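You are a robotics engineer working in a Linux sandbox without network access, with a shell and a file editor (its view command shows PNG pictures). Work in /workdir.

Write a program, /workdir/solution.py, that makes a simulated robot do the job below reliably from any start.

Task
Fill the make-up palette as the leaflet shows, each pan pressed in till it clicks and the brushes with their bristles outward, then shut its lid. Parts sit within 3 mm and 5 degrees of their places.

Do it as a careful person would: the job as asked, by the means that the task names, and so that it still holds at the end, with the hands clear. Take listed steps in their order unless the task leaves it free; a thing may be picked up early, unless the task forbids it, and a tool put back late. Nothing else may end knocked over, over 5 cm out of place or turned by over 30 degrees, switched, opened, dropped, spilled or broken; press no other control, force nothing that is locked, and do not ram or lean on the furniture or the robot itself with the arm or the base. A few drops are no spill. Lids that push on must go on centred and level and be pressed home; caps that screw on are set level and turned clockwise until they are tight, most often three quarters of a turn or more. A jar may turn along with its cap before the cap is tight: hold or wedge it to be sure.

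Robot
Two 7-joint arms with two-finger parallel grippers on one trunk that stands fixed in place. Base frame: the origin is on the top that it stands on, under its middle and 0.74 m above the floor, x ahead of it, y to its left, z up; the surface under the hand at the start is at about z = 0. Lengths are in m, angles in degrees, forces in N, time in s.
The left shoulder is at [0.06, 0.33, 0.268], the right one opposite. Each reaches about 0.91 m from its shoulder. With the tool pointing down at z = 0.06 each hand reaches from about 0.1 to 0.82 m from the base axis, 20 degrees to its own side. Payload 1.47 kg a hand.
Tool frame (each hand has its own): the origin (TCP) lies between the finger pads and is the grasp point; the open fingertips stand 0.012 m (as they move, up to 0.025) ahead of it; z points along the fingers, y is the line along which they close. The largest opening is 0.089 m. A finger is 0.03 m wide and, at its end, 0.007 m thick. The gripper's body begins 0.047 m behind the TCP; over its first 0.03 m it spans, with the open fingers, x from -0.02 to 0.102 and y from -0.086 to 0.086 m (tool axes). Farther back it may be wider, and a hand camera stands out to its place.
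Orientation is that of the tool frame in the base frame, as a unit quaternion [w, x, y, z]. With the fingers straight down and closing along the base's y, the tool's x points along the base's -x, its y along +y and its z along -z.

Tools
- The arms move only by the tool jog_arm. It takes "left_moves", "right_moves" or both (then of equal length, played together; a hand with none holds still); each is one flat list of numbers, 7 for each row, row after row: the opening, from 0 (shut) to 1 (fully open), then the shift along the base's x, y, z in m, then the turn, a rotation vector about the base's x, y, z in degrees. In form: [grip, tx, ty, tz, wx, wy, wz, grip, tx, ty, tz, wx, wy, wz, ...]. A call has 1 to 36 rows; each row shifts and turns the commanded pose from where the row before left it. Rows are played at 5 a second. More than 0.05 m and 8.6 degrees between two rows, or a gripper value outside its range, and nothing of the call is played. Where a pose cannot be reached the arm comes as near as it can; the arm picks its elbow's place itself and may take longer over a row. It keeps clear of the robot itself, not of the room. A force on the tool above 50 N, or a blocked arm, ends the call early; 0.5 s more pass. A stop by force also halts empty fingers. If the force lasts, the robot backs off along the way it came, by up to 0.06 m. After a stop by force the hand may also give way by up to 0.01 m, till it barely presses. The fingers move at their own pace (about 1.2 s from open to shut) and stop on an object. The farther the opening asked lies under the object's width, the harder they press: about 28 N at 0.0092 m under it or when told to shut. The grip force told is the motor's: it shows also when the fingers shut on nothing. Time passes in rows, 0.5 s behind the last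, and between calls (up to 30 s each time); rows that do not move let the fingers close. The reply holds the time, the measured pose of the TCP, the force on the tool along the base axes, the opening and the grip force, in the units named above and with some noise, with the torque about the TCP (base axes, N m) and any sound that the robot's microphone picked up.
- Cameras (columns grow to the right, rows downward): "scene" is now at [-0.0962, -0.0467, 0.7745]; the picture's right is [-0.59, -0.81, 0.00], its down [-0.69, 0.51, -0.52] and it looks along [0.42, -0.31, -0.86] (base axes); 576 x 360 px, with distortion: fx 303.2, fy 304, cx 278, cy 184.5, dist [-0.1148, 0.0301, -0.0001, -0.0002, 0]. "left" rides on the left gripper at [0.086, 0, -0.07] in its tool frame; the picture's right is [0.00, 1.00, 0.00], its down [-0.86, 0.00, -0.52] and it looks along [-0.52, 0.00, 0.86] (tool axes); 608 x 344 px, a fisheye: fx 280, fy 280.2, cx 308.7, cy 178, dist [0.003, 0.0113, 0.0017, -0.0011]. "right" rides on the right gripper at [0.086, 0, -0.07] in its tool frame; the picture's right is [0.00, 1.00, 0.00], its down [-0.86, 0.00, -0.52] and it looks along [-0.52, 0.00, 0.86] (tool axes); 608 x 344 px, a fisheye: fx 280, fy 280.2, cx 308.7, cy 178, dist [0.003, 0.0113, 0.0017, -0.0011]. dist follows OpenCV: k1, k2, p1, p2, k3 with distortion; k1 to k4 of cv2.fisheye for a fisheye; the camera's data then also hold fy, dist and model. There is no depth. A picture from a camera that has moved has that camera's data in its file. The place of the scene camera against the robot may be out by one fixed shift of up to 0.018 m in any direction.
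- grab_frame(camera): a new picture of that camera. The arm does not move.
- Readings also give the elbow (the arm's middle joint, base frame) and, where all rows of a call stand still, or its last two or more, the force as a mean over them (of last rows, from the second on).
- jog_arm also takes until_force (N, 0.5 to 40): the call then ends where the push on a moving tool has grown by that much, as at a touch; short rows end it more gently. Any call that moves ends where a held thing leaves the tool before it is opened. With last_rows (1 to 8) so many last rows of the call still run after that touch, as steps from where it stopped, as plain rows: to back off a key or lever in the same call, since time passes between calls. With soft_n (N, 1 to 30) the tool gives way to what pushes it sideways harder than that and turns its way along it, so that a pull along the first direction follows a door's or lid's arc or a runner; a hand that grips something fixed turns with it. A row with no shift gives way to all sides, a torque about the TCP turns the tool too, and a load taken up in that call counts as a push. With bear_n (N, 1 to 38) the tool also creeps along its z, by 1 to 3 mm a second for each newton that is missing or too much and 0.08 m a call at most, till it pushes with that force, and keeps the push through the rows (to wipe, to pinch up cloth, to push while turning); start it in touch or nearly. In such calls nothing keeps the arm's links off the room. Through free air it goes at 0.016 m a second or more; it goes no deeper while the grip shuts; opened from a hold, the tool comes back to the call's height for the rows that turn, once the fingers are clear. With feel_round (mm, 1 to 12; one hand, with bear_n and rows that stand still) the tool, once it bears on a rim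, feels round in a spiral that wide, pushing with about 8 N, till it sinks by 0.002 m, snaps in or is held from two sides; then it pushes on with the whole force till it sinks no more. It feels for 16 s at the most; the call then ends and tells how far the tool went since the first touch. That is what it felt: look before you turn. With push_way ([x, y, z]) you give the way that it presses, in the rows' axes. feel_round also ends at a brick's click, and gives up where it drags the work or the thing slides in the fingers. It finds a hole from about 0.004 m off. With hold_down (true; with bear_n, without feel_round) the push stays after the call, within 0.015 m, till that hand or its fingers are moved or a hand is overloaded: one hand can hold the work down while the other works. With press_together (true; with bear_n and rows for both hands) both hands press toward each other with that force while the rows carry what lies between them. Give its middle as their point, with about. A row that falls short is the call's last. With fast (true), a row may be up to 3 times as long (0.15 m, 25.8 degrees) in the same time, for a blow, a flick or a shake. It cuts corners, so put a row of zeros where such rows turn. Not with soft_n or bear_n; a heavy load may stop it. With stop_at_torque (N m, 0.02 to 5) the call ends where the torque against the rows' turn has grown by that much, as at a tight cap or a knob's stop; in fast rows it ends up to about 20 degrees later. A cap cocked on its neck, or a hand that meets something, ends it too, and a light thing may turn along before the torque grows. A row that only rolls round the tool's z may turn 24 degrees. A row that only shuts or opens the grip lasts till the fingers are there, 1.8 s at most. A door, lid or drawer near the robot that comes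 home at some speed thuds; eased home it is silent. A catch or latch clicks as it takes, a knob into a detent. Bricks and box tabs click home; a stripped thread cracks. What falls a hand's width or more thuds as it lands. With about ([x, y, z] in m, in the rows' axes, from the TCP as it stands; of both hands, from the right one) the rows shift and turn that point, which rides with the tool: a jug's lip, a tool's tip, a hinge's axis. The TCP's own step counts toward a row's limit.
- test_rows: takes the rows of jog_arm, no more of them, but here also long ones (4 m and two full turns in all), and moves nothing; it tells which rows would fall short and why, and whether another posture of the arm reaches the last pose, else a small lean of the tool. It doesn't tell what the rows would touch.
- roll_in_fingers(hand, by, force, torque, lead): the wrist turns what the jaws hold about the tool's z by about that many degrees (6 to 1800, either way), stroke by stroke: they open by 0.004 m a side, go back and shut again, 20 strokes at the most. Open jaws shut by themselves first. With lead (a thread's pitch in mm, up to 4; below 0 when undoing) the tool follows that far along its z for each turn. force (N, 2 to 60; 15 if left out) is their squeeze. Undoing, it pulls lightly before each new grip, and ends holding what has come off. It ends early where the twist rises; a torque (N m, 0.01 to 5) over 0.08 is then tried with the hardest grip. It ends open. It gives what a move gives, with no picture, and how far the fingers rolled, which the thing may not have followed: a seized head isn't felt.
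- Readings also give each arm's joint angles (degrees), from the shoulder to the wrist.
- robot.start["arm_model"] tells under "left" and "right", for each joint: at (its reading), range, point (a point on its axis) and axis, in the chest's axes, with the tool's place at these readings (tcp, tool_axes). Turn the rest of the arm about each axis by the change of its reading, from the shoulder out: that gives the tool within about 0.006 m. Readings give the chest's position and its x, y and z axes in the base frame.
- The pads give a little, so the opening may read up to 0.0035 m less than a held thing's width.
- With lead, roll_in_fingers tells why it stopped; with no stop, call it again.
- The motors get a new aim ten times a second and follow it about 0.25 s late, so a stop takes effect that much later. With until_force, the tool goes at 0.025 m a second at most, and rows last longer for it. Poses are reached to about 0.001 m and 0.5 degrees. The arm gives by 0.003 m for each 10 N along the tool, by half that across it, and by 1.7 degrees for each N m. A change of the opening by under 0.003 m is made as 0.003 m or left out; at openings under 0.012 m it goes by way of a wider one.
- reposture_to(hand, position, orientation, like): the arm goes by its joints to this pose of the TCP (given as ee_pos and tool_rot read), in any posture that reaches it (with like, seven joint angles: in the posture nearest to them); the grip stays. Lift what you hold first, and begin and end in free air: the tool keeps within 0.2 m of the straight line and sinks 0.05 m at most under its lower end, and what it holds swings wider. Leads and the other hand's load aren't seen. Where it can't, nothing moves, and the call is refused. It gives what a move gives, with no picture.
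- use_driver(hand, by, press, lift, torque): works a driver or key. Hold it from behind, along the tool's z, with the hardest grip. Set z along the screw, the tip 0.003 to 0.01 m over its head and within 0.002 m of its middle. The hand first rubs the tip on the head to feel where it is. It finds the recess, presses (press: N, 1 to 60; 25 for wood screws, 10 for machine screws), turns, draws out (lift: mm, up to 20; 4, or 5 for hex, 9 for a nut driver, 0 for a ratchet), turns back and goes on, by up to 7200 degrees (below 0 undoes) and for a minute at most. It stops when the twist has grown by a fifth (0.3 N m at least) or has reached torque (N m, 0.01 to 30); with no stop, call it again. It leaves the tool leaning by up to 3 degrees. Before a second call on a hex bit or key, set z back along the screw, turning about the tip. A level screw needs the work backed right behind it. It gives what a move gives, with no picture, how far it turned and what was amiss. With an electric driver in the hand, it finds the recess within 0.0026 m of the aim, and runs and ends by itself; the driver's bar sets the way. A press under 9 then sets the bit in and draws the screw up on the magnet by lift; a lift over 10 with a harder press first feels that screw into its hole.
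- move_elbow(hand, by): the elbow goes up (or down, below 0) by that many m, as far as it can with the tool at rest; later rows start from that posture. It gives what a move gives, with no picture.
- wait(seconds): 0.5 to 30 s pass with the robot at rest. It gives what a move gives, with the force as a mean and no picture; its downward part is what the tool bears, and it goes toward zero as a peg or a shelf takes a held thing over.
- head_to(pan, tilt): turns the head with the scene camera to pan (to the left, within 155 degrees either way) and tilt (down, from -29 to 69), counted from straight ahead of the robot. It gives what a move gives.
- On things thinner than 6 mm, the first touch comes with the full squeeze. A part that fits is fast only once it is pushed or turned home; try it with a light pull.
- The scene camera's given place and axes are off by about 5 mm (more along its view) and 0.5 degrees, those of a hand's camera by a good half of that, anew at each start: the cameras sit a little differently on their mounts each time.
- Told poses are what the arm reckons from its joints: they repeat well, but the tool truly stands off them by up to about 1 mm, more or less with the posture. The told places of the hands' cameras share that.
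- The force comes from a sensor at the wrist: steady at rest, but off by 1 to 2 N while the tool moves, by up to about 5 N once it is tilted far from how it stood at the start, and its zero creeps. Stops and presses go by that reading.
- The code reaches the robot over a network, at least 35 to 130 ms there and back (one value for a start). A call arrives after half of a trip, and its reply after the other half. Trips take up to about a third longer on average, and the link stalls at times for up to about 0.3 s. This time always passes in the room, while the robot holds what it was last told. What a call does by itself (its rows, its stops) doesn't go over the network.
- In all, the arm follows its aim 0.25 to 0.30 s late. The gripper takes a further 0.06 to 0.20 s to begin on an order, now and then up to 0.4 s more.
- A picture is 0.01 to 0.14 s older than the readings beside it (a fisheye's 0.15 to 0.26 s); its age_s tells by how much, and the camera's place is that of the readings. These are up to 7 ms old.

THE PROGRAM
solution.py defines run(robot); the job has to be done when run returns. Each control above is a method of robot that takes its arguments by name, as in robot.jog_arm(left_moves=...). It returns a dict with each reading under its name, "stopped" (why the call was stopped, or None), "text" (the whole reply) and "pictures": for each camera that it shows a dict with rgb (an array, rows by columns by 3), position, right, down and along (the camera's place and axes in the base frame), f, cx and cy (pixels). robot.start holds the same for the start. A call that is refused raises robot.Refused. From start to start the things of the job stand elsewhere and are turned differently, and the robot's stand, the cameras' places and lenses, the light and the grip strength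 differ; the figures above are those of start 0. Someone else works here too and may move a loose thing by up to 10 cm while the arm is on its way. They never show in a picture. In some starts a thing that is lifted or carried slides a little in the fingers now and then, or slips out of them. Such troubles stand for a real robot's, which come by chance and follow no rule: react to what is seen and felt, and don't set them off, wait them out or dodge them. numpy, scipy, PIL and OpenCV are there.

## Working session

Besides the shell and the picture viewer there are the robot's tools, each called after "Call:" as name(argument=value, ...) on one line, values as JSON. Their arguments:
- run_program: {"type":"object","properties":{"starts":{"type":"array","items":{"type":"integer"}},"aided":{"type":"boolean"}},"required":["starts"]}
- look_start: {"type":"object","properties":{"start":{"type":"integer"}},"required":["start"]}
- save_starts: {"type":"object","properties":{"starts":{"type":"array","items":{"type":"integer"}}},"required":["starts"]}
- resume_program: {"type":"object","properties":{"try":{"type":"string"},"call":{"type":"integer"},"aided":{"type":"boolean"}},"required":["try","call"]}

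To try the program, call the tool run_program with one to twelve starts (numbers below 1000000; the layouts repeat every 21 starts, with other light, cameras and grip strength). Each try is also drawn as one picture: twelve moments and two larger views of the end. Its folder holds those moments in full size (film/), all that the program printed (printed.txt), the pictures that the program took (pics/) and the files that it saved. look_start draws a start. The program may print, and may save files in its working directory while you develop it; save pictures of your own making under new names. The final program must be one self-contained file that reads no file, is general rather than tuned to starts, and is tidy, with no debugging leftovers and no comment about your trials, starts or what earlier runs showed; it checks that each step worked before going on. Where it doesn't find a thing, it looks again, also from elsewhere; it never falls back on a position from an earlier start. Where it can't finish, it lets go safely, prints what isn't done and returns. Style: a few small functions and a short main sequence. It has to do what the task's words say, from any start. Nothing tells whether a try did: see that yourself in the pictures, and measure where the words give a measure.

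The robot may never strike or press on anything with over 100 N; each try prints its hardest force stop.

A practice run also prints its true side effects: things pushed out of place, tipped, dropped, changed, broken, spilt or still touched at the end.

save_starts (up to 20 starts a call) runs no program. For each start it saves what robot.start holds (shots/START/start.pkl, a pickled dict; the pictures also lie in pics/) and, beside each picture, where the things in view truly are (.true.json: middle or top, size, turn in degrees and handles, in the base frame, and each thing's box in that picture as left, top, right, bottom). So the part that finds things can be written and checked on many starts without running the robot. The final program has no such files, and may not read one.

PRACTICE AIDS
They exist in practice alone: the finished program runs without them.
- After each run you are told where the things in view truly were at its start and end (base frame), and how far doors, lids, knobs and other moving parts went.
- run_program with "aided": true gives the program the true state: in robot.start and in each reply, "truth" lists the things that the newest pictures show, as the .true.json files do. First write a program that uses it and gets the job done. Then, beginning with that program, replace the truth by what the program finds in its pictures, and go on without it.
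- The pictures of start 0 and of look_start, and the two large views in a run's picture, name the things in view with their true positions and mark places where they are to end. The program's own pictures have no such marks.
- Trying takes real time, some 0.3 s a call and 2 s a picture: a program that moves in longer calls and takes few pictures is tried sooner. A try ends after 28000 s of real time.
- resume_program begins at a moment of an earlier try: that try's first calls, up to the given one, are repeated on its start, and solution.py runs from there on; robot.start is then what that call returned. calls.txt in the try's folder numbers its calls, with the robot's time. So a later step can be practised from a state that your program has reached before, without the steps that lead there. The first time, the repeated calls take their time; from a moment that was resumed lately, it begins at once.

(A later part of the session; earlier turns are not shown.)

```bash
cd /workdir && wc -l src/* && cat src/a_head.py src/b_kin.py src/c_world.py
```

```text
   47 src/a_head.py
  141 src/b_kin.py
  238 src/c_world.py
  164 src/d_arm.py
   92 src/e_view.py
  119 src/f_find.py
  210 src/f_parts.py
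  201 src/g_plan.py
  450 src/h_job.py
 1662 total
"""Fill the make-up palette as its leaflet shows and shut the lid."""
import copy
import itertools
from dataclasses import dataclass, replace

import cv2
import numpy as np
from scipy import ndimage
from scipy.optimize import least_squares, linear_sum_assignment
from scipy.sparse.csgraph import dijkstra
from scipy.spatial.distance import cdist
from scipy.spatial.transform import Rotation

X, Y, Z = np.eye(3)


class Failed(Exception):
    """A step did not work."""


def unit(v):
    return v / np.maximum(np.linalg.norm(v, axis=-1, keepdims=True), 1e-12)


def wrap(angle, period=2 * np.pi):
    return (angle + period / 2) % period - period / 2


def rot_z(angle):
    R = np.zeros(np.shape(angle) + (3, 3))
    R[..., 0, 0] = R[..., 1, 1] = np.cos(angle)
    R[..., 1, 0], R[..., 0, 1], R[..., 2, 2] = np.sin(angle), -np.sin(angle), 1
    return R


def rot(vector):
    return Rotation.from_rotvec(vector).as_matrix()


def grid(corner, step, shape):
    return corner + step * np.moveaxis(np.indices(shape), 0, -1)


def tool_axes(yaw, lean=0.0):
    """Fingers down, camera on the side opposite to yaw; a positive lean raises the camera."""
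    return rot_z(yaw) @ np.diag([-1.0, 1, -1]) @ rot(lean * Y)


# ---------------------------------------------------------------- the robot's build

HANDS = ('left', 'right')
BASE = {'left': np.array([.06, .33, 0]), 'right': np.array([.06, -.33, 0])}
JOINT_ORIGIN = np.array([(0, 0, .268), (0, 0, 0), (0, -.293, 0), (.0525, 0, 0),
                         (.0775, -.3425, 0), (0, 0, 0), (.076, .097, 0)])
JOINT_TWIST = [rot(np.radians(a) * X) for a in (0, -90, 90, 90, 90, 90, -90)]
JOINT_SIGN = {'left': np.array([-1, 1, -1, -1, -1, 1, -1]), 'right': np.array([1, 1, 1, -1, 1, 1, 1])}
JOINT_ZERO = np.array([0, 0, 0, 180, 0, 0, 0])
JOINT_RANGE = np.radians([(-171, 171), (-112, 114), (-171, 171), (4, 155), (-171, 171), (-90, 172), (-171, 171)])
JOINT_WEIGHT = np.array([1, 1, .8, .8, .5, .5, .2])
FLANGE = .1498
MAX_OPENING = .089
PAD_HALF = .016


def chain(start, end, radius, step=.03):
    """Spheres (x, y, z, radius) along a line."""
    count = int(np.ceil(np.linalg.norm(np.subtract(end, start)) / step)) + 1
    return [(*centre, radius) for centre in np.linspace(start, end, count)]


LINK_SPHERES = [
    chain((0, 0, .1), (0, 0, .16), .061) + chain((.018, 0, 0), (.018, 0, .1), .068)
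    + chain((-.035, 0, 0), (-.035, 0, .1), .068),
    chain((0, 0, -.1), (0, 0, -.02), .058) + chain((0, -.01, 0), (0, .04, 0), .06),
    chain((0, 0, .04), (0, 0, .075), .056) + chain((0, -.03, .072), (0, -.1, .065), .05)
    + chain((0, -.12, .04), (0, -.17, 0), .052),
    chain((0, 0, -.11), (.03, 0, -.04), .052) + chain((.0525, 0, 0), (.0525, -.03, 0), .054),
    chain((0, 0, .03), (0, 0, .065), .054) + chain((.02, -.015, .065), (.0775, -.06, .06), .048)
    + chain((.0775, -.08, .045), (.0775, -.15, 0), .048),
    chain((0, 0, -.18), (0, 0, -.12), .045) + chain((0, .02, -.1), (0, .06, -.05), .04)
    + chain((0, .06, -.025), (0, .06, 0), .04),
    chain((0, 0, -.02), (0, 0, .02), .044) + chain((.03, 0, 0), (.076, 0, 0), .044)
    + chain((.076, .03, 0), (.076, .08, 0), .044)]
LINK_OF = np.concatenate([[link] * len(spheres) for link, spheres in enumerate(LINK_SPHERES)])
ARM_SPHERES = np.concatenate(LINK_SPHERES)
MAST_SPHERES = np.array(
    chain((0, 0, .01), (0, 0, .035), .052) + chain((0, 0, .06), (0, 0, .11), .036)
    + chain((-.1, 0, .13), (.035, 0, .13), .034, .02) + chain((-.07, 0, .16), (-.13, 0, .7), .04)
    + chain((-.11, -.03, .76), (-.11, .03, .76), .07))


def fingertip(opening):
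    """How far the fingertips stand ahead of the TCP."""
    return np.sqrt(.055 ** 2 - (opening / 2 - .009) ** 2) - .0297


def hand_spheres(opening):
    """The gripper and its camera in the tool frame."""
    tip, gap = fingertip(opening), opening / 2
    spheres = [(0, 0, -.15, .042), (-.042, 0, -.1, .024), (.093, 0, -.083, .024),
               (.065, 0, -.105, .018), (.045, 0, -.12, .018)]
    for side in (-1, 1):
        spheres += [(0, side * .02, -.072, .028), (0, side * .012, -.11, .036), (0, side * .035, -.092, .022),
                    (0, side * (gap + .026), tip - .083, .017), (0, side * (gap + .025), tip - .061, .014)]
        for out, back, radius in ((.0035, .0035, .0035), (.0035, .009, .0035), (.0055, .017, .0055),
                                  (.0055, .027, .0055), (.009, .037, .009), (.013, .047, .012)):
            y, x = side * (gap + out), PAD_HALF - radius
            spheres += chain((-x, y, tip - back), (x, y, tip - back), radius, 2 * radius)
    return np.array(spheres)


def link_frames(hand, Q):
    """Origins and axes of the base and the seven links for each posture; the last origin is the TCP."""
    Q = np.atleast_2d(Q)
    origins, axes = [np.tile(BASE[hand], (len(Q), 1))], [np.tile(np.eye(3), (len(Q), 1, 1))]
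    for joint in range(7):
        origins.append(origins[-1] + axes[-1] @ JOINT_ORIGIN[joint])
        axes.append(axes[-1] @ JOINT_TWIST[joint] @ rot_z(Q[:, joint]))
    origins[7] = origins[7] + FLANGE * axes[7][:, :, 2]
    return np.stack(origins, 1), np.stack(axes, 1)


def tool_pose(hand, q):
    origins, axes = link_frames(hand, q)
    return origins[0, 7], axes[0, 7]


def body_spheres(hand, Q, gripper):
    """Centres (posture, sphere, xyz), radii and link numbers of the whole arm."""
    origins, axes = link_frames(hand, Q)
    spheres, links = np.vstack([ARM_SPHERES, gripper]), np.r_[LINK_OF, [7] * len(gripper)]
    centres = [origins[:, [link]] + spheres[links == link, :3] @ axes[:, link].swapaxes(1, 2) for link in range(8)]
    return np.concatenate(centres, 1), spheres[:, 3], links


def within_range(Q):
    return ((Q > JOINT_RANGE[:, 0]) & (Q < JOINT_RANGE[:, 1])).all(-1)


def strain(Q):
    """How awkward postures are: twisted, folded or near the joints' ends."""
    return (.3 * abs(Q[..., [2, 4]]).sum(-1) + 2 * np.maximum(abs(Q[..., [1, 2, 4]]) - 1.5, 0).sum(-1)
            + 4 * np.maximum(.3 - Q[..., 3], 0) + 2 * np.maximum(abs(Q) - 2.7, 0).sum(-1))


def postures(hand, p, R):
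    """The postures that put the TCP at a pose, in closed form for a sweep of the last joint."""
    q7 = np.radians(np.arange(-168, 169, 3.0))
    R6 = R @ rot_z(-q7) @ JOINT_TWIST[6].T
    wrist = p - FLANGE * R[:, 2] - R6 @ JOINT_ORIGIN[6] - BASE[hand] - JOINT_ORIGIN[0]
    upper, fore = np.array([.0525, 0, .293]), JOINT_ORIGIN[4]
    a, b = np.linalg.norm(upper), np.linalg.norm(fore)
    bend = ((wrist ** 2).sum(1) - a * a - b * b) / (2 * a * b)
    q4 = np.pi - np.arccos(np.clip(bend, -1, 1)) - np.arcsin(upper[0] / a) - np.arcsin(fore[0] / b)
    R34 = JOINT_TWIST[3] @ rot_z(q4)
    line, line3, forearm3 = unit(wrist), unit(upper + R34 @ fore), R34 @ -Y
    normal3, axis6 = np.cross(line3, Y), R6[:, :, 2]
    along = (axis6 * line).sum(1)
    across = axis6 - along[:, None] * line
    swing = -(forearm3 * line3).sum(1) * along / ((forearm3 * normal3).sum(1) * np.linalg.norm(across, axis=1) + 1e-12)
    solved, swing, found = (abs(bend) < 1) & (abs(swing) < 1), np.clip(swing, -1, 1)[:, None], []
    for side, flip in itertools.product((1, -1), (0, 1)):
        normal = swing * unit(across) + side * np.sqrt(1 - swing ** 2) * np.cross(line, unit(across))
        R3 = (np.stack([line, normal, np.cross(line, normal)], 2)
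              @ np.stack([line3, normal3, np.cross(line3, normal3)], 1))
        M = (R3 @ R34 @ JOINT_TWIST[4]).swapaxes(1, 2) @ R6
        Q = np.stack([wrap(np.arctan2(R3[:, 1, 2], R3[:, 0, 2]) + flip * np.pi),
                      np.arccos(np.clip(R3[:, 2, 2], -1, 1)) * (1 - 2 * flip),
                      wrap(np.arctan2(R3[:, 2, 1], -R3[:, 2, 0]) + flip * np.pi), q4,
                      np.arctan2(M[:, 0, 2], -M[:, 1, 2]), np.arctan2(M[:, 2, 0], M[:, 2, 1]), q7], 1)
        found.append(Q[solved & within_range(Q)])
    return np.concatenate(found)


def follow(hand, Q, poses):
    """Postures (pose, posture, joint) as the TCP is jogged through poses with the least joint motion."""
    track = []
    for point, R in poses:
        for _ in range(2):
            origins, axes = link_frames(hand, Q)
            joints = axes[:, 1:, :, 2]
            jacobian = np.concatenate([np.cross(joints, origins[:, 7:] - origins[:, 1:]), joints], 2).swapaxes(1, 2)
            turn = Rotation.from_matrix(R @ axes[:, 7].swapaxes(1, 2)).as_rotvec()
            error = np.c_[point - origins[:, 7], turn][..., None]
            Q = Q + (jacobian * np.linalg.solve(jacobian @ jacobian.swapaxes(1, 2) + 1e-7 * np.eye(6), error)).sum(1)
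        track.append(Q)
    return np.array(track)


# ---------------------------------------------------------------- the work

PALETTE_SIZE = np.array([.244, .136, .013])
HINGE = np.array([0, .07, .013])
LID_LENGTH, LID_DEPTH, LID_OPEN = .138, .012, np.radians(140)
SEAT = .008
SIZES = {'square': np.array([.03, .03, .012]), 'round': np.array([.042, .042, .012]),
         'brush': np.array([.1, .01, .01]), 'upended': np.array([.03, .012, .03])}
BACK_ROW = ('champagne', 'gilt', 'copper', 'cocoa', 'plum', 'petal')
FRONT_ROW = ('frost', 'slate', 'moss', 'lagoon', 'navy', 'poppy')
COLUMNS = (-.098, -.0625, -.027, .0085, .044, .091)
# The leaflet, in its order: each part's shape, place and turn in the palette's frame (y toward the hinge).
LEAFLET = {name: ('round' if name == row[-1] else 'square', (x, y), 0.0)
           for row, y in ((BACK_ROW, .04), (FRONT_ROW, -.04)) for name, x in zip(row, COLUMNS)}
LEAFLET.update({'pink brush': ('brush', (-.058, 0), np.pi), 'white brush': ('brush', (.058, 0), 0.0)})


@dataclass
class Thing:
    """The middle of a thing's foot and its turn (a brush: toward its bristles).

    A stray lies on the palette or under its lid, perhaps askew; a flipped pan shows its bare tin."""
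    name: str
    shape: str
    foot: np.ndarray
    yaw: float
    stray: bool = False
    flipped: bool = False

    @property
    def size(self):
        return SIZES.get(self.shape, PALETTE_SIZE)

    def at(self, offset):
        return self.foot + np.asarray(offset) @ rot_z(self.yaw).T

    def spheres(self, origin=0, axes=np.eye(3)):
        length, width, height = self.size
        return [(*(self.at((x, 0, height / 2)) - origin) @ axes, width / 2)
                for x in np.linspace(-1, 1, round(length / width)) * (length - width) / 2]

    def box(self):
        return self.at(self.size[2] / 2 * Z), rot_z(self.yaw), self.size / 2


def place_of(name, palette):
    shape, (x, y), yaw = LEAFLET[name]
    return Thing(name, shape, palette.at((x, y, SEAT)), palette.yaw + yaw)


def lid_frame(palette, angle):
    """The hinge's middle and the lid's axes: along the hinge, from the free edge to it, and outward."""
    return palette.at(HINGE), rot_z(palette.yaw) @ rot(-angle * X)


def box_distance(points, box):
    centre, axes, half = box
    over = abs((points - centre) @ axes) - half
    return np.linalg.norm(np.maximum(over, 0), axis=-1) + np.minimum(over.max(-1), 0)


PARK = {'left': np.radians([60, -20, 0, 75, 0, 95, 0]), 'right': np.radians([0, -20, 0, 140, 0, 90, 0])}
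# How far the arm sweeps for a radian of each joint; the room wanted at wall, table, surroundings, work and robot.
SWEEP, ROOMY = np.array([.6, .6, .4, .5, .25, .25, .1]), np.array([.025, .012, .012, .012, .03])
# How much of the margin from each of these may be given up where there is no other way.
SLACK = np.array([.003, 0, .004, 0, .002])
GRID_CORNER, GRID_STEP, GRID_SHAPE = np.array([-.2, -1.0, 0]), .01, (105, 180, 45)


class World:
    """What the arms have to keep clear of."""

    def __init__(self):
        self.wall, self.far_wall = -np.inf, np.inf
        self.field = None
        self.palette = None
        self.palette_lost = self.palette_fresh = self.palette_shifted = False
        self.lid = LID_OPEN
        self.parts = {}
        self.fitted = []
        self.last_seen = np.array([.25, -.2, 0])
        self.posture = {}
        self.shunned = []
        self.random = np.random.default_rng(0)

    def with_lid(self, angle):
        world = copy.copy(self)
        world.lid = angle
        return world

    def lose(self, name):
        self.last_seen = self.parts.pop(name).foot

    def move_palette(self, palette):
        self.palette = replace(palette, foot=palette.foot * (1, 1, 0))
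        self.parts.update({name: place_of(name, self.palette) for name in self.fitted})

    def set_heights(self, heights):
        """Take a height map for the surroundings, without the things and the robot, which are known better."""
        cells = grid(GRID_CORNER, GRID_STEP, GRID_SHAPE)
        floor = cells[:, :, 0]
        known = (floor[..., 0] < -.06) | (floor[..., 1] < self.wall + .025)
        for foot in (*BASE.values(), np.zeros(3)):
            known |= np.linalg.norm(floor - foot, axis=-1) < .115
        for foot in BASE.values():
            heights = np.where(np.linalg.norm(floor - foot, axis=-1) < .2, np.minimum(heights, .12), heights)
        for box in self.boxes(['lid']):
            distance = box_distance(floor, box)
            known |= (distance < .005) | (distance < .03) & (heights < .07)
        self.field = (ndimage.distance_transform_edt(cells[..., 2] >= (heights * ~known)[..., None]) - .5) * GRID_STEP
        self.heights = heights * ~known

    def boxes(self, skip):
        boxes = {name: part.box() for name, part in self.parts.items()}
        if self.palette:
            hinge, axes = lid_frame(self.palette, self.lid)
            half = np.array([PALETTE_SIZE[0], LID_LENGTH, LID_DEPTH]) / 2
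            boxes.update(palette=self.palette.box(), lid=(hinge + axes @ (half * (0, -1, 1)), axes, half))
        return [box for name, box in boxes.items() if name not in skip]

    def under_lid(self):
        return self.palette.at((0, .13, 0)), rot_z(self.palette.yaw), np.array([.13, .07, .1])

    def around(self, points):
        """The distance from the surroundings, which are all lower than 0.3 m."""
        cells = np.moveaxis((points - GRID_CORNER) / GRID_STEP, -1, 0)
        return np.maximum(ndimage.map_coordinates(self.field, cells, order=1, mode='nearest'), points[..., 2] - .3)

    def room(self, centres, radii, skip):
        """Clearance of spheres from the wall, the table, the surroundings and the work."""
        work = np.full(centres.shape[:-1], .05) + radii
        low = centres[..., 2] - radii < .2
        for box in self.boxes(skip):
            work[low] = np.minimum(work[low], box_distance(centres[low], box))
        walls = np.minimum(centres[..., 1] - self.wall - .008, self.far_wall - centres[..., 0])
        gaps = (walls, centres[..., 2], self.around(centres), work)
        return np.stack([(gap - radii).min(-1) for gap in gaps], -1)

    def clearance(self, hand, Q, gripper, skip=(), others=PARK):
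        """Spare distance (posture, kind of obstacle) beyond a margin that grows with the thickness of the link."""
        centres, radii, links = body_spheres(hand, Q, gripper)
        padded = radii + np.minimum(.25 * radii, .012)
        other = HANDS[hand == 'left']
        idle, idle_radii, _ = body_spheres(other, others[other], hand_spheres(MAX_OPENING))
        fixed = np.vstack([np.c_[idle[0], idle_radii], MAST_SPHERES]) + (0, 0, 0, .008)
        moving = links >= 2
        robot = (cdist(centres[:, moving].reshape(-1, 3), fixed[:, :3]) - fixed[:, 3]).min(1)
        robot = (robot.reshape(len(centres), -1) - padded[moving]).min(1)
        for outer, inner in ((links >= 5, links <= 2), (links == 7, (links == 3) | (links == 4))):
            apart = np.linalg.norm(centres[:, outer, None] - centres[:, None, inner], axis=-1)
            robot = np.minimum(robot, (apart - padded[outer, None] - radii[inner]).min((1, 2)) - .006)
        return np.c_[self.room(centres[:, moving], padded[moving], skip), robot]

    def hand_fits(self, poses, gripper, skip):
        centres = np.array([p + gripper[:, :3] @ R.T for p, R in poses])
        return (self.room(centres, gripper[:, 3] * 1.25, skip) >= -SLACK[:4]).all()

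    def reach(self, hand, poses, gripper, skip=(), onward=()):
        """The cost and first posture of the best way to jog the TCP through poses, then back and onward; or None."""
        way = [*poses[::-1], *onward]
        if not self.hand_fits(way, gripper, skip) or not len(Q := postures(hand, *way[0])):
            return None
        track = follow(hand, Q[strain(Q) < strain(Q).min() + 4], way)
        first, ends = track[len(poses) - 1], track[[0, -1]]
        cost = .15 * abs(first - self.posture[hand]) @ JOINT_WEIGHT + .3 * (abs(first[:, 1]) < .07) + strain(track).max(0)
        for q in self.shunned:
            cost += 3 * np.exp(-2 * (((track - q) * JOINT_WEIGHT) ** 2).sum(2).min(0))
        sound = within_range(track).all(0) & (abs(np.diff(track, axis=0, prepend=track[:1])).max((0, 2)) < .25)
        order, found = np.argsort(np.where(sound, cost, np.inf))[:sound.sum()], []
        for batch in (order[start:start + 24] for start in range(0, len(order), 24)):
            if any(total < cost[batch[0]] + 1 for total, _ in found):
                break
            spare = np.minimum(*(self.clearance(hand, Q, gripper, skip) for Q in ends[:, batch]))
            ranked = [i for i in np.argsort(cost[batch] + crowding(spare)) if (spare[i] >= -SLACK).all()]
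            for index in batch[ranked[::len(ranked) // 4 + 1]]:
                least = self.clearance(hand, track[:, index], gripper, skip).min(0)
                if (least >= -SLACK).all():
                    found.append((cost[index] + crowding(least), first[index]))
                    break
        return min(found, key=lambda way: way[0], default=None)

    def route(self, hand, goal, gripper, refused):
        """Postures between which the joints can go straight to the goal, off the refused moves; or None."""
        start, random = self.posture[hand], self.random
        ends = np.array([start, goal])
        spare = self.clearance(hand, ends, gripper, (), self.posture) - .003

        def free(Q):
            needed = np.minimum((spare + widening * (abs(Q[:, None] - ends) @ SWEEP)[..., None]).min(1), ROOMY)
            clear = (self.clearance(hand, Q, gripper, (), self.posture) >= needed).all(1) & within_range(Q * .98)
            for a, b in refused:
                clear &= abs(Q - (a + b) / 2) @ SWEEP > .3 * abs(b - a) @ SWEEP
            return clear

        nodes = [start, goal]
        for q in ends:
            p, R = tool_pose(hand, q)
            nodes += list(follow(hand, q[None], [(p + up * Z, R) for up in np.arange(.03, .25, .03)])[1::2, 0])
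        nodes = np.array(nodes)
        for widening, spreads in ((.05, (0, .15, .3, .5)), (0, (.3, .7, 1))):
            checked = {}
            for spread in spreads:
                if spread:
                    extra = start + random.random((120, 1)) * (goal - start) + random.normal(0, spread, (120, 7))
                    nodes = np.vstack([nodes, extra[free(extra)][:30]])
                if path := shortest_free(nodes, free, checked):
                    return nodes[path]
        return None


def crowding(spare):
    """The cost of coming close to the walls, the surroundings or the robot."""
    return (25 * np.maximum(.03 - spare, 0) + 400 * np.maximum(-spare, 0))[..., [0, 2, 4]].sum(-1)


def shortest_free(nodes, free, checked):
    """The shortest chain of nodes from the first to the second whose straight pieces are all free, or None."""
    length = cdist(nodes * JOINT_WEIGHT, nodes * JOINT_WEIGHT) + .15
    for (i, j), is_free in checked.items():
        length[i, j] = length[j, i] = length[i, j] * is_free
    for _ in range(120):
        previous = dijkstra(length, indices=1, return_predecessors=True)[1]
        path = [0, previous[0]]
        while path[-1] > 1:
            path.append(previous[path[-1]])
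        if path[-1] < 0:
            return None
        for i, j in itertools.pairwise(path):
            if (i, j) not in checked:
                Q = np.linspace(nodes[i], nodes[j], int(abs(nodes[j] - nodes[i]) @ SWEEP / .02) + 8)
                checked[i, j] = free(Q[3::6]).all() and free(Q).all()
            if not checked[i, j]:
                length[i, j] = length[j, i] = 0
                break
        else:
            return path
    return None
```

```bash
cd /workdir && cat src/d_arm.py src/e_view.py
```

```text
# ---------------------------------------------------------------- moving

STIFFNESS = 1400


def hops(hand, a, b):
    """Cut a straight joint move into pieces in which the tool stays near a straight line."""
    for count in itertools.count(int(max(abs(b - a)[:6].max() / 1.4, abs(b - a)[6] / 2.8)) + 1):
        tcp = link_frames(hand, np.linspace(a, b, 8 * count + 1))[0][:, 7]
        pieces = [tcp[i:i + 9] for i in range(0, 8 * count, 8)]
        if all(np.linalg.norm(p - np.linspace(p[0], p[-1], 9), axis=1).max() < .12
               and min(p[0, 2], p[-1, 2]) - p[:, 2].min() < .025 for p in pieces):
            return np.linspace(a, b, count + 1)[1:]


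@dataclass
class Held:
    """A part in a hand: where it lay, the plan for it, and its foot and spheres in the tool frame."""
    part: Thing
    plan: 'Plan'
    foot: np.ndarray
    spheres: list


class Arms:
    """Both arms: one works while the other stays parked."""

    def __init__(self, robot, world):
        self.robot, self.world, self.reading = robot, world, {}
        self.opening = {hand: MAX_OPENING for hand in HANDS}
        self.retreat = {hand: [] for hand in HANDS}
        self.refused = []
        self.held = None
        self.sounds = 0
        self.mount = {camera: np.zeros(6) for camera in (*HANDS, 'scene')}
        self.note(robot.start)

    def note(self, reply):
        self.reading = reply
        self.sounds += any(word in str(reply.get('heard')) for word in ('snap', 'click'))
        for hand in HANDS:
            angles = JOINT_SIGN[hand] * np.array(reply[hand + '_joint angles']) + JOINT_ZERO
            self.world.posture[hand] = np.radians(angles)
        if self.held and (self.width(self.held.plan.hand) < .005 or 'left the tool' in str(reply.get('stopped'))):
            held, self.held = self.held, None
            self.world.last_seen = self.pose(held.plan.hand)[0]
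            raise Failed(f'{held.part.name} slipped out')
        return reply

    def pose(self, hand):
        w, *xyz = self.reading[hand + '_tool_rot']
        return np.array(self.reading[hand + '_ee_pos']), Rotation.from_quat([*xyz, w]).as_matrix()

    def width(self, hand):
        return self.reading[hand + '_width']

    def jog(self, hand, poses=(), opening=None, step=.04, **stops):
        """Move the TCP straight through poses; with none, only the fingers move."""
        if opening is not None:
            self.opening[hand] = opening
        moves = [] if poses else [np.zeros(6)]
        for (p0, R0), (p1, R1) in itertools.pairwise([self.pose(hand), *poses]):
            turn = Rotation.from_matrix(R1 @ R0.T).as_rotvec(degrees=True)
            count = int(max(np.linalg.norm(p1 - p0) / step, np.linalg.norm(turn) / 8)) + 1
            moves += [np.r_[p1 - p0, turn] / count] * count
        rows = [[self.opening[hand] / MAX_OPENING, *move.tolist()] for move in moves]
        for start in range(0, len(rows), 36):
            try:
                reply = self.note(self.robot.jog_arm(**{hand + '_moves': sum(rows[start:start + 36], [])}, **stops))
            except self.robot.Refused as reason:
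                raise Failed(reason) from None
            if reply['stopped']:
                break
        return reply

    def check_way(self, hand, poses, skip):
        """Make sure that the whole arm would stay clear if it were jogged through poses; gives the last posture."""
        track = follow(hand, self.world.posture[hand][None], poses)[:, 0]
        spare = self.world.clearance(hand, track, hand_spheres(self.width(hand)), skip, self.world.posture)
        if (spare.min(0) < -SLACK - (.004, .003, .006, .002, .006)).any() or not within_range(track).all():
            self.world.shunned.append(track[-1])
            raise Failed(f'the way of the {hand} arm is not clear {spare.min(0).round(3)}')
        return track[-1]

    def glide(self, hand, poses, skip, **stops):
        """Jog through poses along a checked way, and see that the hand has got there or met the force asked."""
        last = self.check_way(hand, poses, skip)
        reply = self.jog(hand, poses, **stops)
        if not (stops and reply['stopped']) and np.linalg.norm(self.pose(hand)[0] - poses[-1][0]) > .004:
            self.world.shunned.append(last)
            raise Failed(f'the {hand} arm fell short')
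        return reply

    def touch(self, hand, pose, force):
        """Lower the tool slowly to a little under a pose, until it meets that force; how far above the pose it rests."""
        p, R = pose
        self.jog(hand, [(p + .008 * Z, R), (p - (.004 + force / STIFFNESS) * Z, R)], step=.002, until_force=force)
        return self.pose(hand)[0][2] - p[2]

    def retrace(self, hand, poses, opening=None):
        """Jog on through poses from the one that is nearest."""
        p, R = self.pose(hand)
        nearest = np.argmin([np.linalg.norm(point - p) + .05 * np.linalg.norm(axes - R) for point, axes in poses])
        self.jog(hand, poses[nearest:], opening)

    def back_off(self, hand, opening=None):
        """Go back the way that the hand has come down."""
        poses, self.retreat[hand] = self.retreat[hand], []
        if poses:
            self.retrace(hand, poses, opening)

    def hop(self, hand, q):
        """Go straight by the joints to a posture; tells whether the arm has got there."""
        p, R = tool_pose(hand, q)
        x, y, z, w = Rotation.from_matrix(R).as_quat()
        like = (np.degrees(q) - JOINT_ZERO) * JOINT_SIGN[hand]
        try:
            reply = self.note(self.robot.reposture_to(hand=hand, position=p.tolist(),
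                                                      orientation=[w, x, y, z], like=like.tolist()))
        except self.robot.Refused:
            self.refused.append((self.world.posture[hand], q))
            return False
        if reply['stopped']:
            raise Failed(reply['stopped'])
        origins = link_frames(hand, [q, self.world.posture[hand]])[0]
        return abs(origins[0] - origins[1]).max() < .04 and abs(self.world.posture[hand] - q).max() < .6

    def travel(self, hand, goal):
        """Go by the joints to a posture, around everything known; plan anew where the arm strays or refuses."""
        self.refused = []
        self.world.shunned.append(goal)
        for _ in range(3):
            path = self.world.route(hand, goal, hand_spheres(self.width(hand)), self.refused)
            if path is None:
                break
            if all(self.hop(hand, q) for a, b in itertools.pairwise(path) for q in hops(hand, a, b)):
                self.world.shunned.pop()
                return
        raise Failed(f'the {hand} arm found no way')

    def park(self, hand):
        if abs(self.world.posture[hand] - PARK[hand])[:6].max() > .15:
            self.travel(hand, np.r_[PARK[hand][:6], self.world.posture[hand][6]])

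    def go(self, hand, goal, opening=None):
        """Park the other arm and travel with the fingers a little open, then set them to an opening."""
        self.park(HANDS[hand == 'left'])
        opening = self.width(hand) if opening is None else opening
        if abs(max(opening, .018) - self.width(hand)) > .002:
            self.jog(hand, opening=max(opening, .018))
        self.travel(hand, goal)
        if opening < .01:
            self.jog(hand, opening=opening)

    def look(self, camera):
        """A picture, once the arms have come to rest."""
        self.note(self.robot.wait(seconds=.6))
        screens = []
        if camera in HANDS:
            p, R = self.pose(camera)
            spheres = np.vstack([hand_spheres(self.width(camera)), *(self.held.spheres if self.held else [])])
            screens = np.c_[p + spheres[:, :3] @ R.T, spheres[:, 3]][spheres[:, 2] > -.06]
        return View(self.robot.grab_frame(camera=camera)['pictures'][camera], self.mount[camera], screens)


# ---------------------------------------------------------------- pictures

LEAFLET_SLOPE = 3.0
CAMERA_AT = np.array([.086, 0, -.07])
# Logarithms of red, green and blue to lightness, saturation and hue; the wood's grain leaves the hue alone.
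TONE = np.float32([(.3, .5, .2), (.45, .44, -.89), (.89, -1.34, .45)])


class View:
    """A picture as tones against the table's wood; mount corrects its camera's place, screens are spheres before it."""

    def __init__(self, picture, mount=np.zeros(6), screens=()):
        self.picture, self.mount, self.screens = picture, mount, list(screens)
        self.told = np.array([picture[axis] for axis in ('right', 'down', 'along')]).T
        self.rgb = cv2.GaussianBlur(np.float32(picture['rgb']), (0, 0), .7)
        tone = np.log(self.rgb + 8) @ TONE.T
        smooth, lit = cv2.GaussianBlur(tone, (0, 0), 1.3), self.rgb[..., 0] > 45
        warm = smooth[lit & (smooth[..., 1] > .14)]
        counts, *edges = np.histogram2d(warm[:, 1], warm[:, 2], 50, ((.1, .6), (-.25, .25)), weights=warm[:, 1] ** 2)
        peak = np.unravel_index(ndimage.gaussian_filter(counts, 1.5).argmax(), counts.shape)
        usual = np.median(warm[np.hypot(warm[:, 1] - edges[0][peak[0]], warm[:, 2] - edges[1][peak[1]]) < .06], 0)
        self.tone, smooth = tone - usual, smooth - usual
        self.level = float(np.exp(usual[0]))
        self.wood = np.uint8(lit & (smooth[..., 0] > -.7) & (abs(smooth[..., 1]) < .17) & (abs(smooth[..., 2]) < .035))

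    @property
    def position(self):
        return self.picture['position'] + self.told @ self.mount[:3]

    def project(self, points):
        lens = self.picture
        x, y, z = np.moveaxis((points - self.position) @ self.told @ rot(self.mount[3:]), -1, 0)
        k, radius = lens['dist'], np.hypot(x, y) + 1e-9
        angle = np.arctan2(radius, z)
        if lens['model'] == 'fisheye':
            bent = angle * np.polyval([*k[::-1], 1], np.minimum(angle, 1.5) ** 2)
        else:
            slope = np.tan(np.minimum(angle, 1.1))
            bent = slope * np.polyval([k[4], k[1], k[0], 1], slope ** 2)
        return np.stack([lens['cx'] + lens['f'] * bent * x / radius, lens['cy'] + lens['fy'] * bent * y / radius], -1)

    def covers(self, pixels, border=1):
        return ((pixels > border) & (pixels < np.array(self.wood.shape[::-1]) - 1 - border)).all(-1)

    def hides(self, points, screens=()):
        """Which points lie behind the gripper, or behind further spheres."""
        spheres = np.reshape([*self.screens, *screens], (-1, 4))
        centres = spheres[:, :3] - self.position
        along = unit(points - self.position) @ centres.T
        return (((centres ** 2).sum(1) - along ** 2 < (1.25 * spheres[:, 3] + .002) ** 2) & (along > 0)).any(1)

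    def sample(self, image, points):
        return pixels_at(image, self.project(points))


def pixels_at(image, pixels):
    """The image at fractional pixels; zero outside it."""
    values = cv2.remap(image, np.float32(pixels).reshape(len(pixels), -1, 2), None, cv2.INTER_LINEAR)
    return values.reshape(pixels.shape[:-1] + image.shape[2:])


def find_wall(views, way, needed):
    """How far the table's wood reaches in a direction, where it meets a wall: the farthest that so many views show."""
    table, ends = grid(np.array([-.08, -1.1, 0]), .004, (250, 330, 1))[:, :, 0], []
    for view in views:
        wood = ndimage.binary_opening(view.sample(view.wood, table), np.ones((5, 5)))
        farthest = np.where(wood, table @ way, 0).max(abs(way).argmax())
        if farthest.max() > .3:
            ends.append(np.percentile(farthest[farthest > .3], 90))
    if len(ends) < needed:
        raise Failed('the table is not in view')
    return sorted(ends)[-needed]


def find_heights(views):
    """How high things may stand: all is free from the lowest point up through which the table has been seen."""
    tops, hidden = grid(GRID_CORNER, GRID_STEP, (*GRID_SHAPE[:2], 1))[:, :, 0], np.ones(GRID_SHAPE[:2], bool)
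    insides = [cv2.distanceTransform(view.wood, cv2.DIST_L2, 3) for view in views]
    for _ in range(GRID_SHAPE[2]):
        for view, inside in zip(views, insides):
            points, margin = tops[hidden], .007 if view.picture['model'] == 'fisheye' else .03
            needed = margin * view.picture['f'] / np.linalg.norm(points - view.position, axis=-1)
            hidden[hidden] = view.sample(inside, points) <= np.maximum(needed, 4)
        tops[hidden, 2] += GRID_STEP
    heights = ndimage.grey_closing(tops[..., 2], 2)
    leaflets = ndimage.binary_dilation(ndimage.binary_opening(heights > .3, np.ones((9, 15))), iterations=8)
    for row in range(1, len(heights)):
        slope = np.where(leaflets[row] & (heights[row - 1] < .3), LEAFLET_SLOPE * GRID_STEP, np.inf)
        heights[row] = np.minimum(heights[row], heights[row - 1] + slope)
    return heights
```

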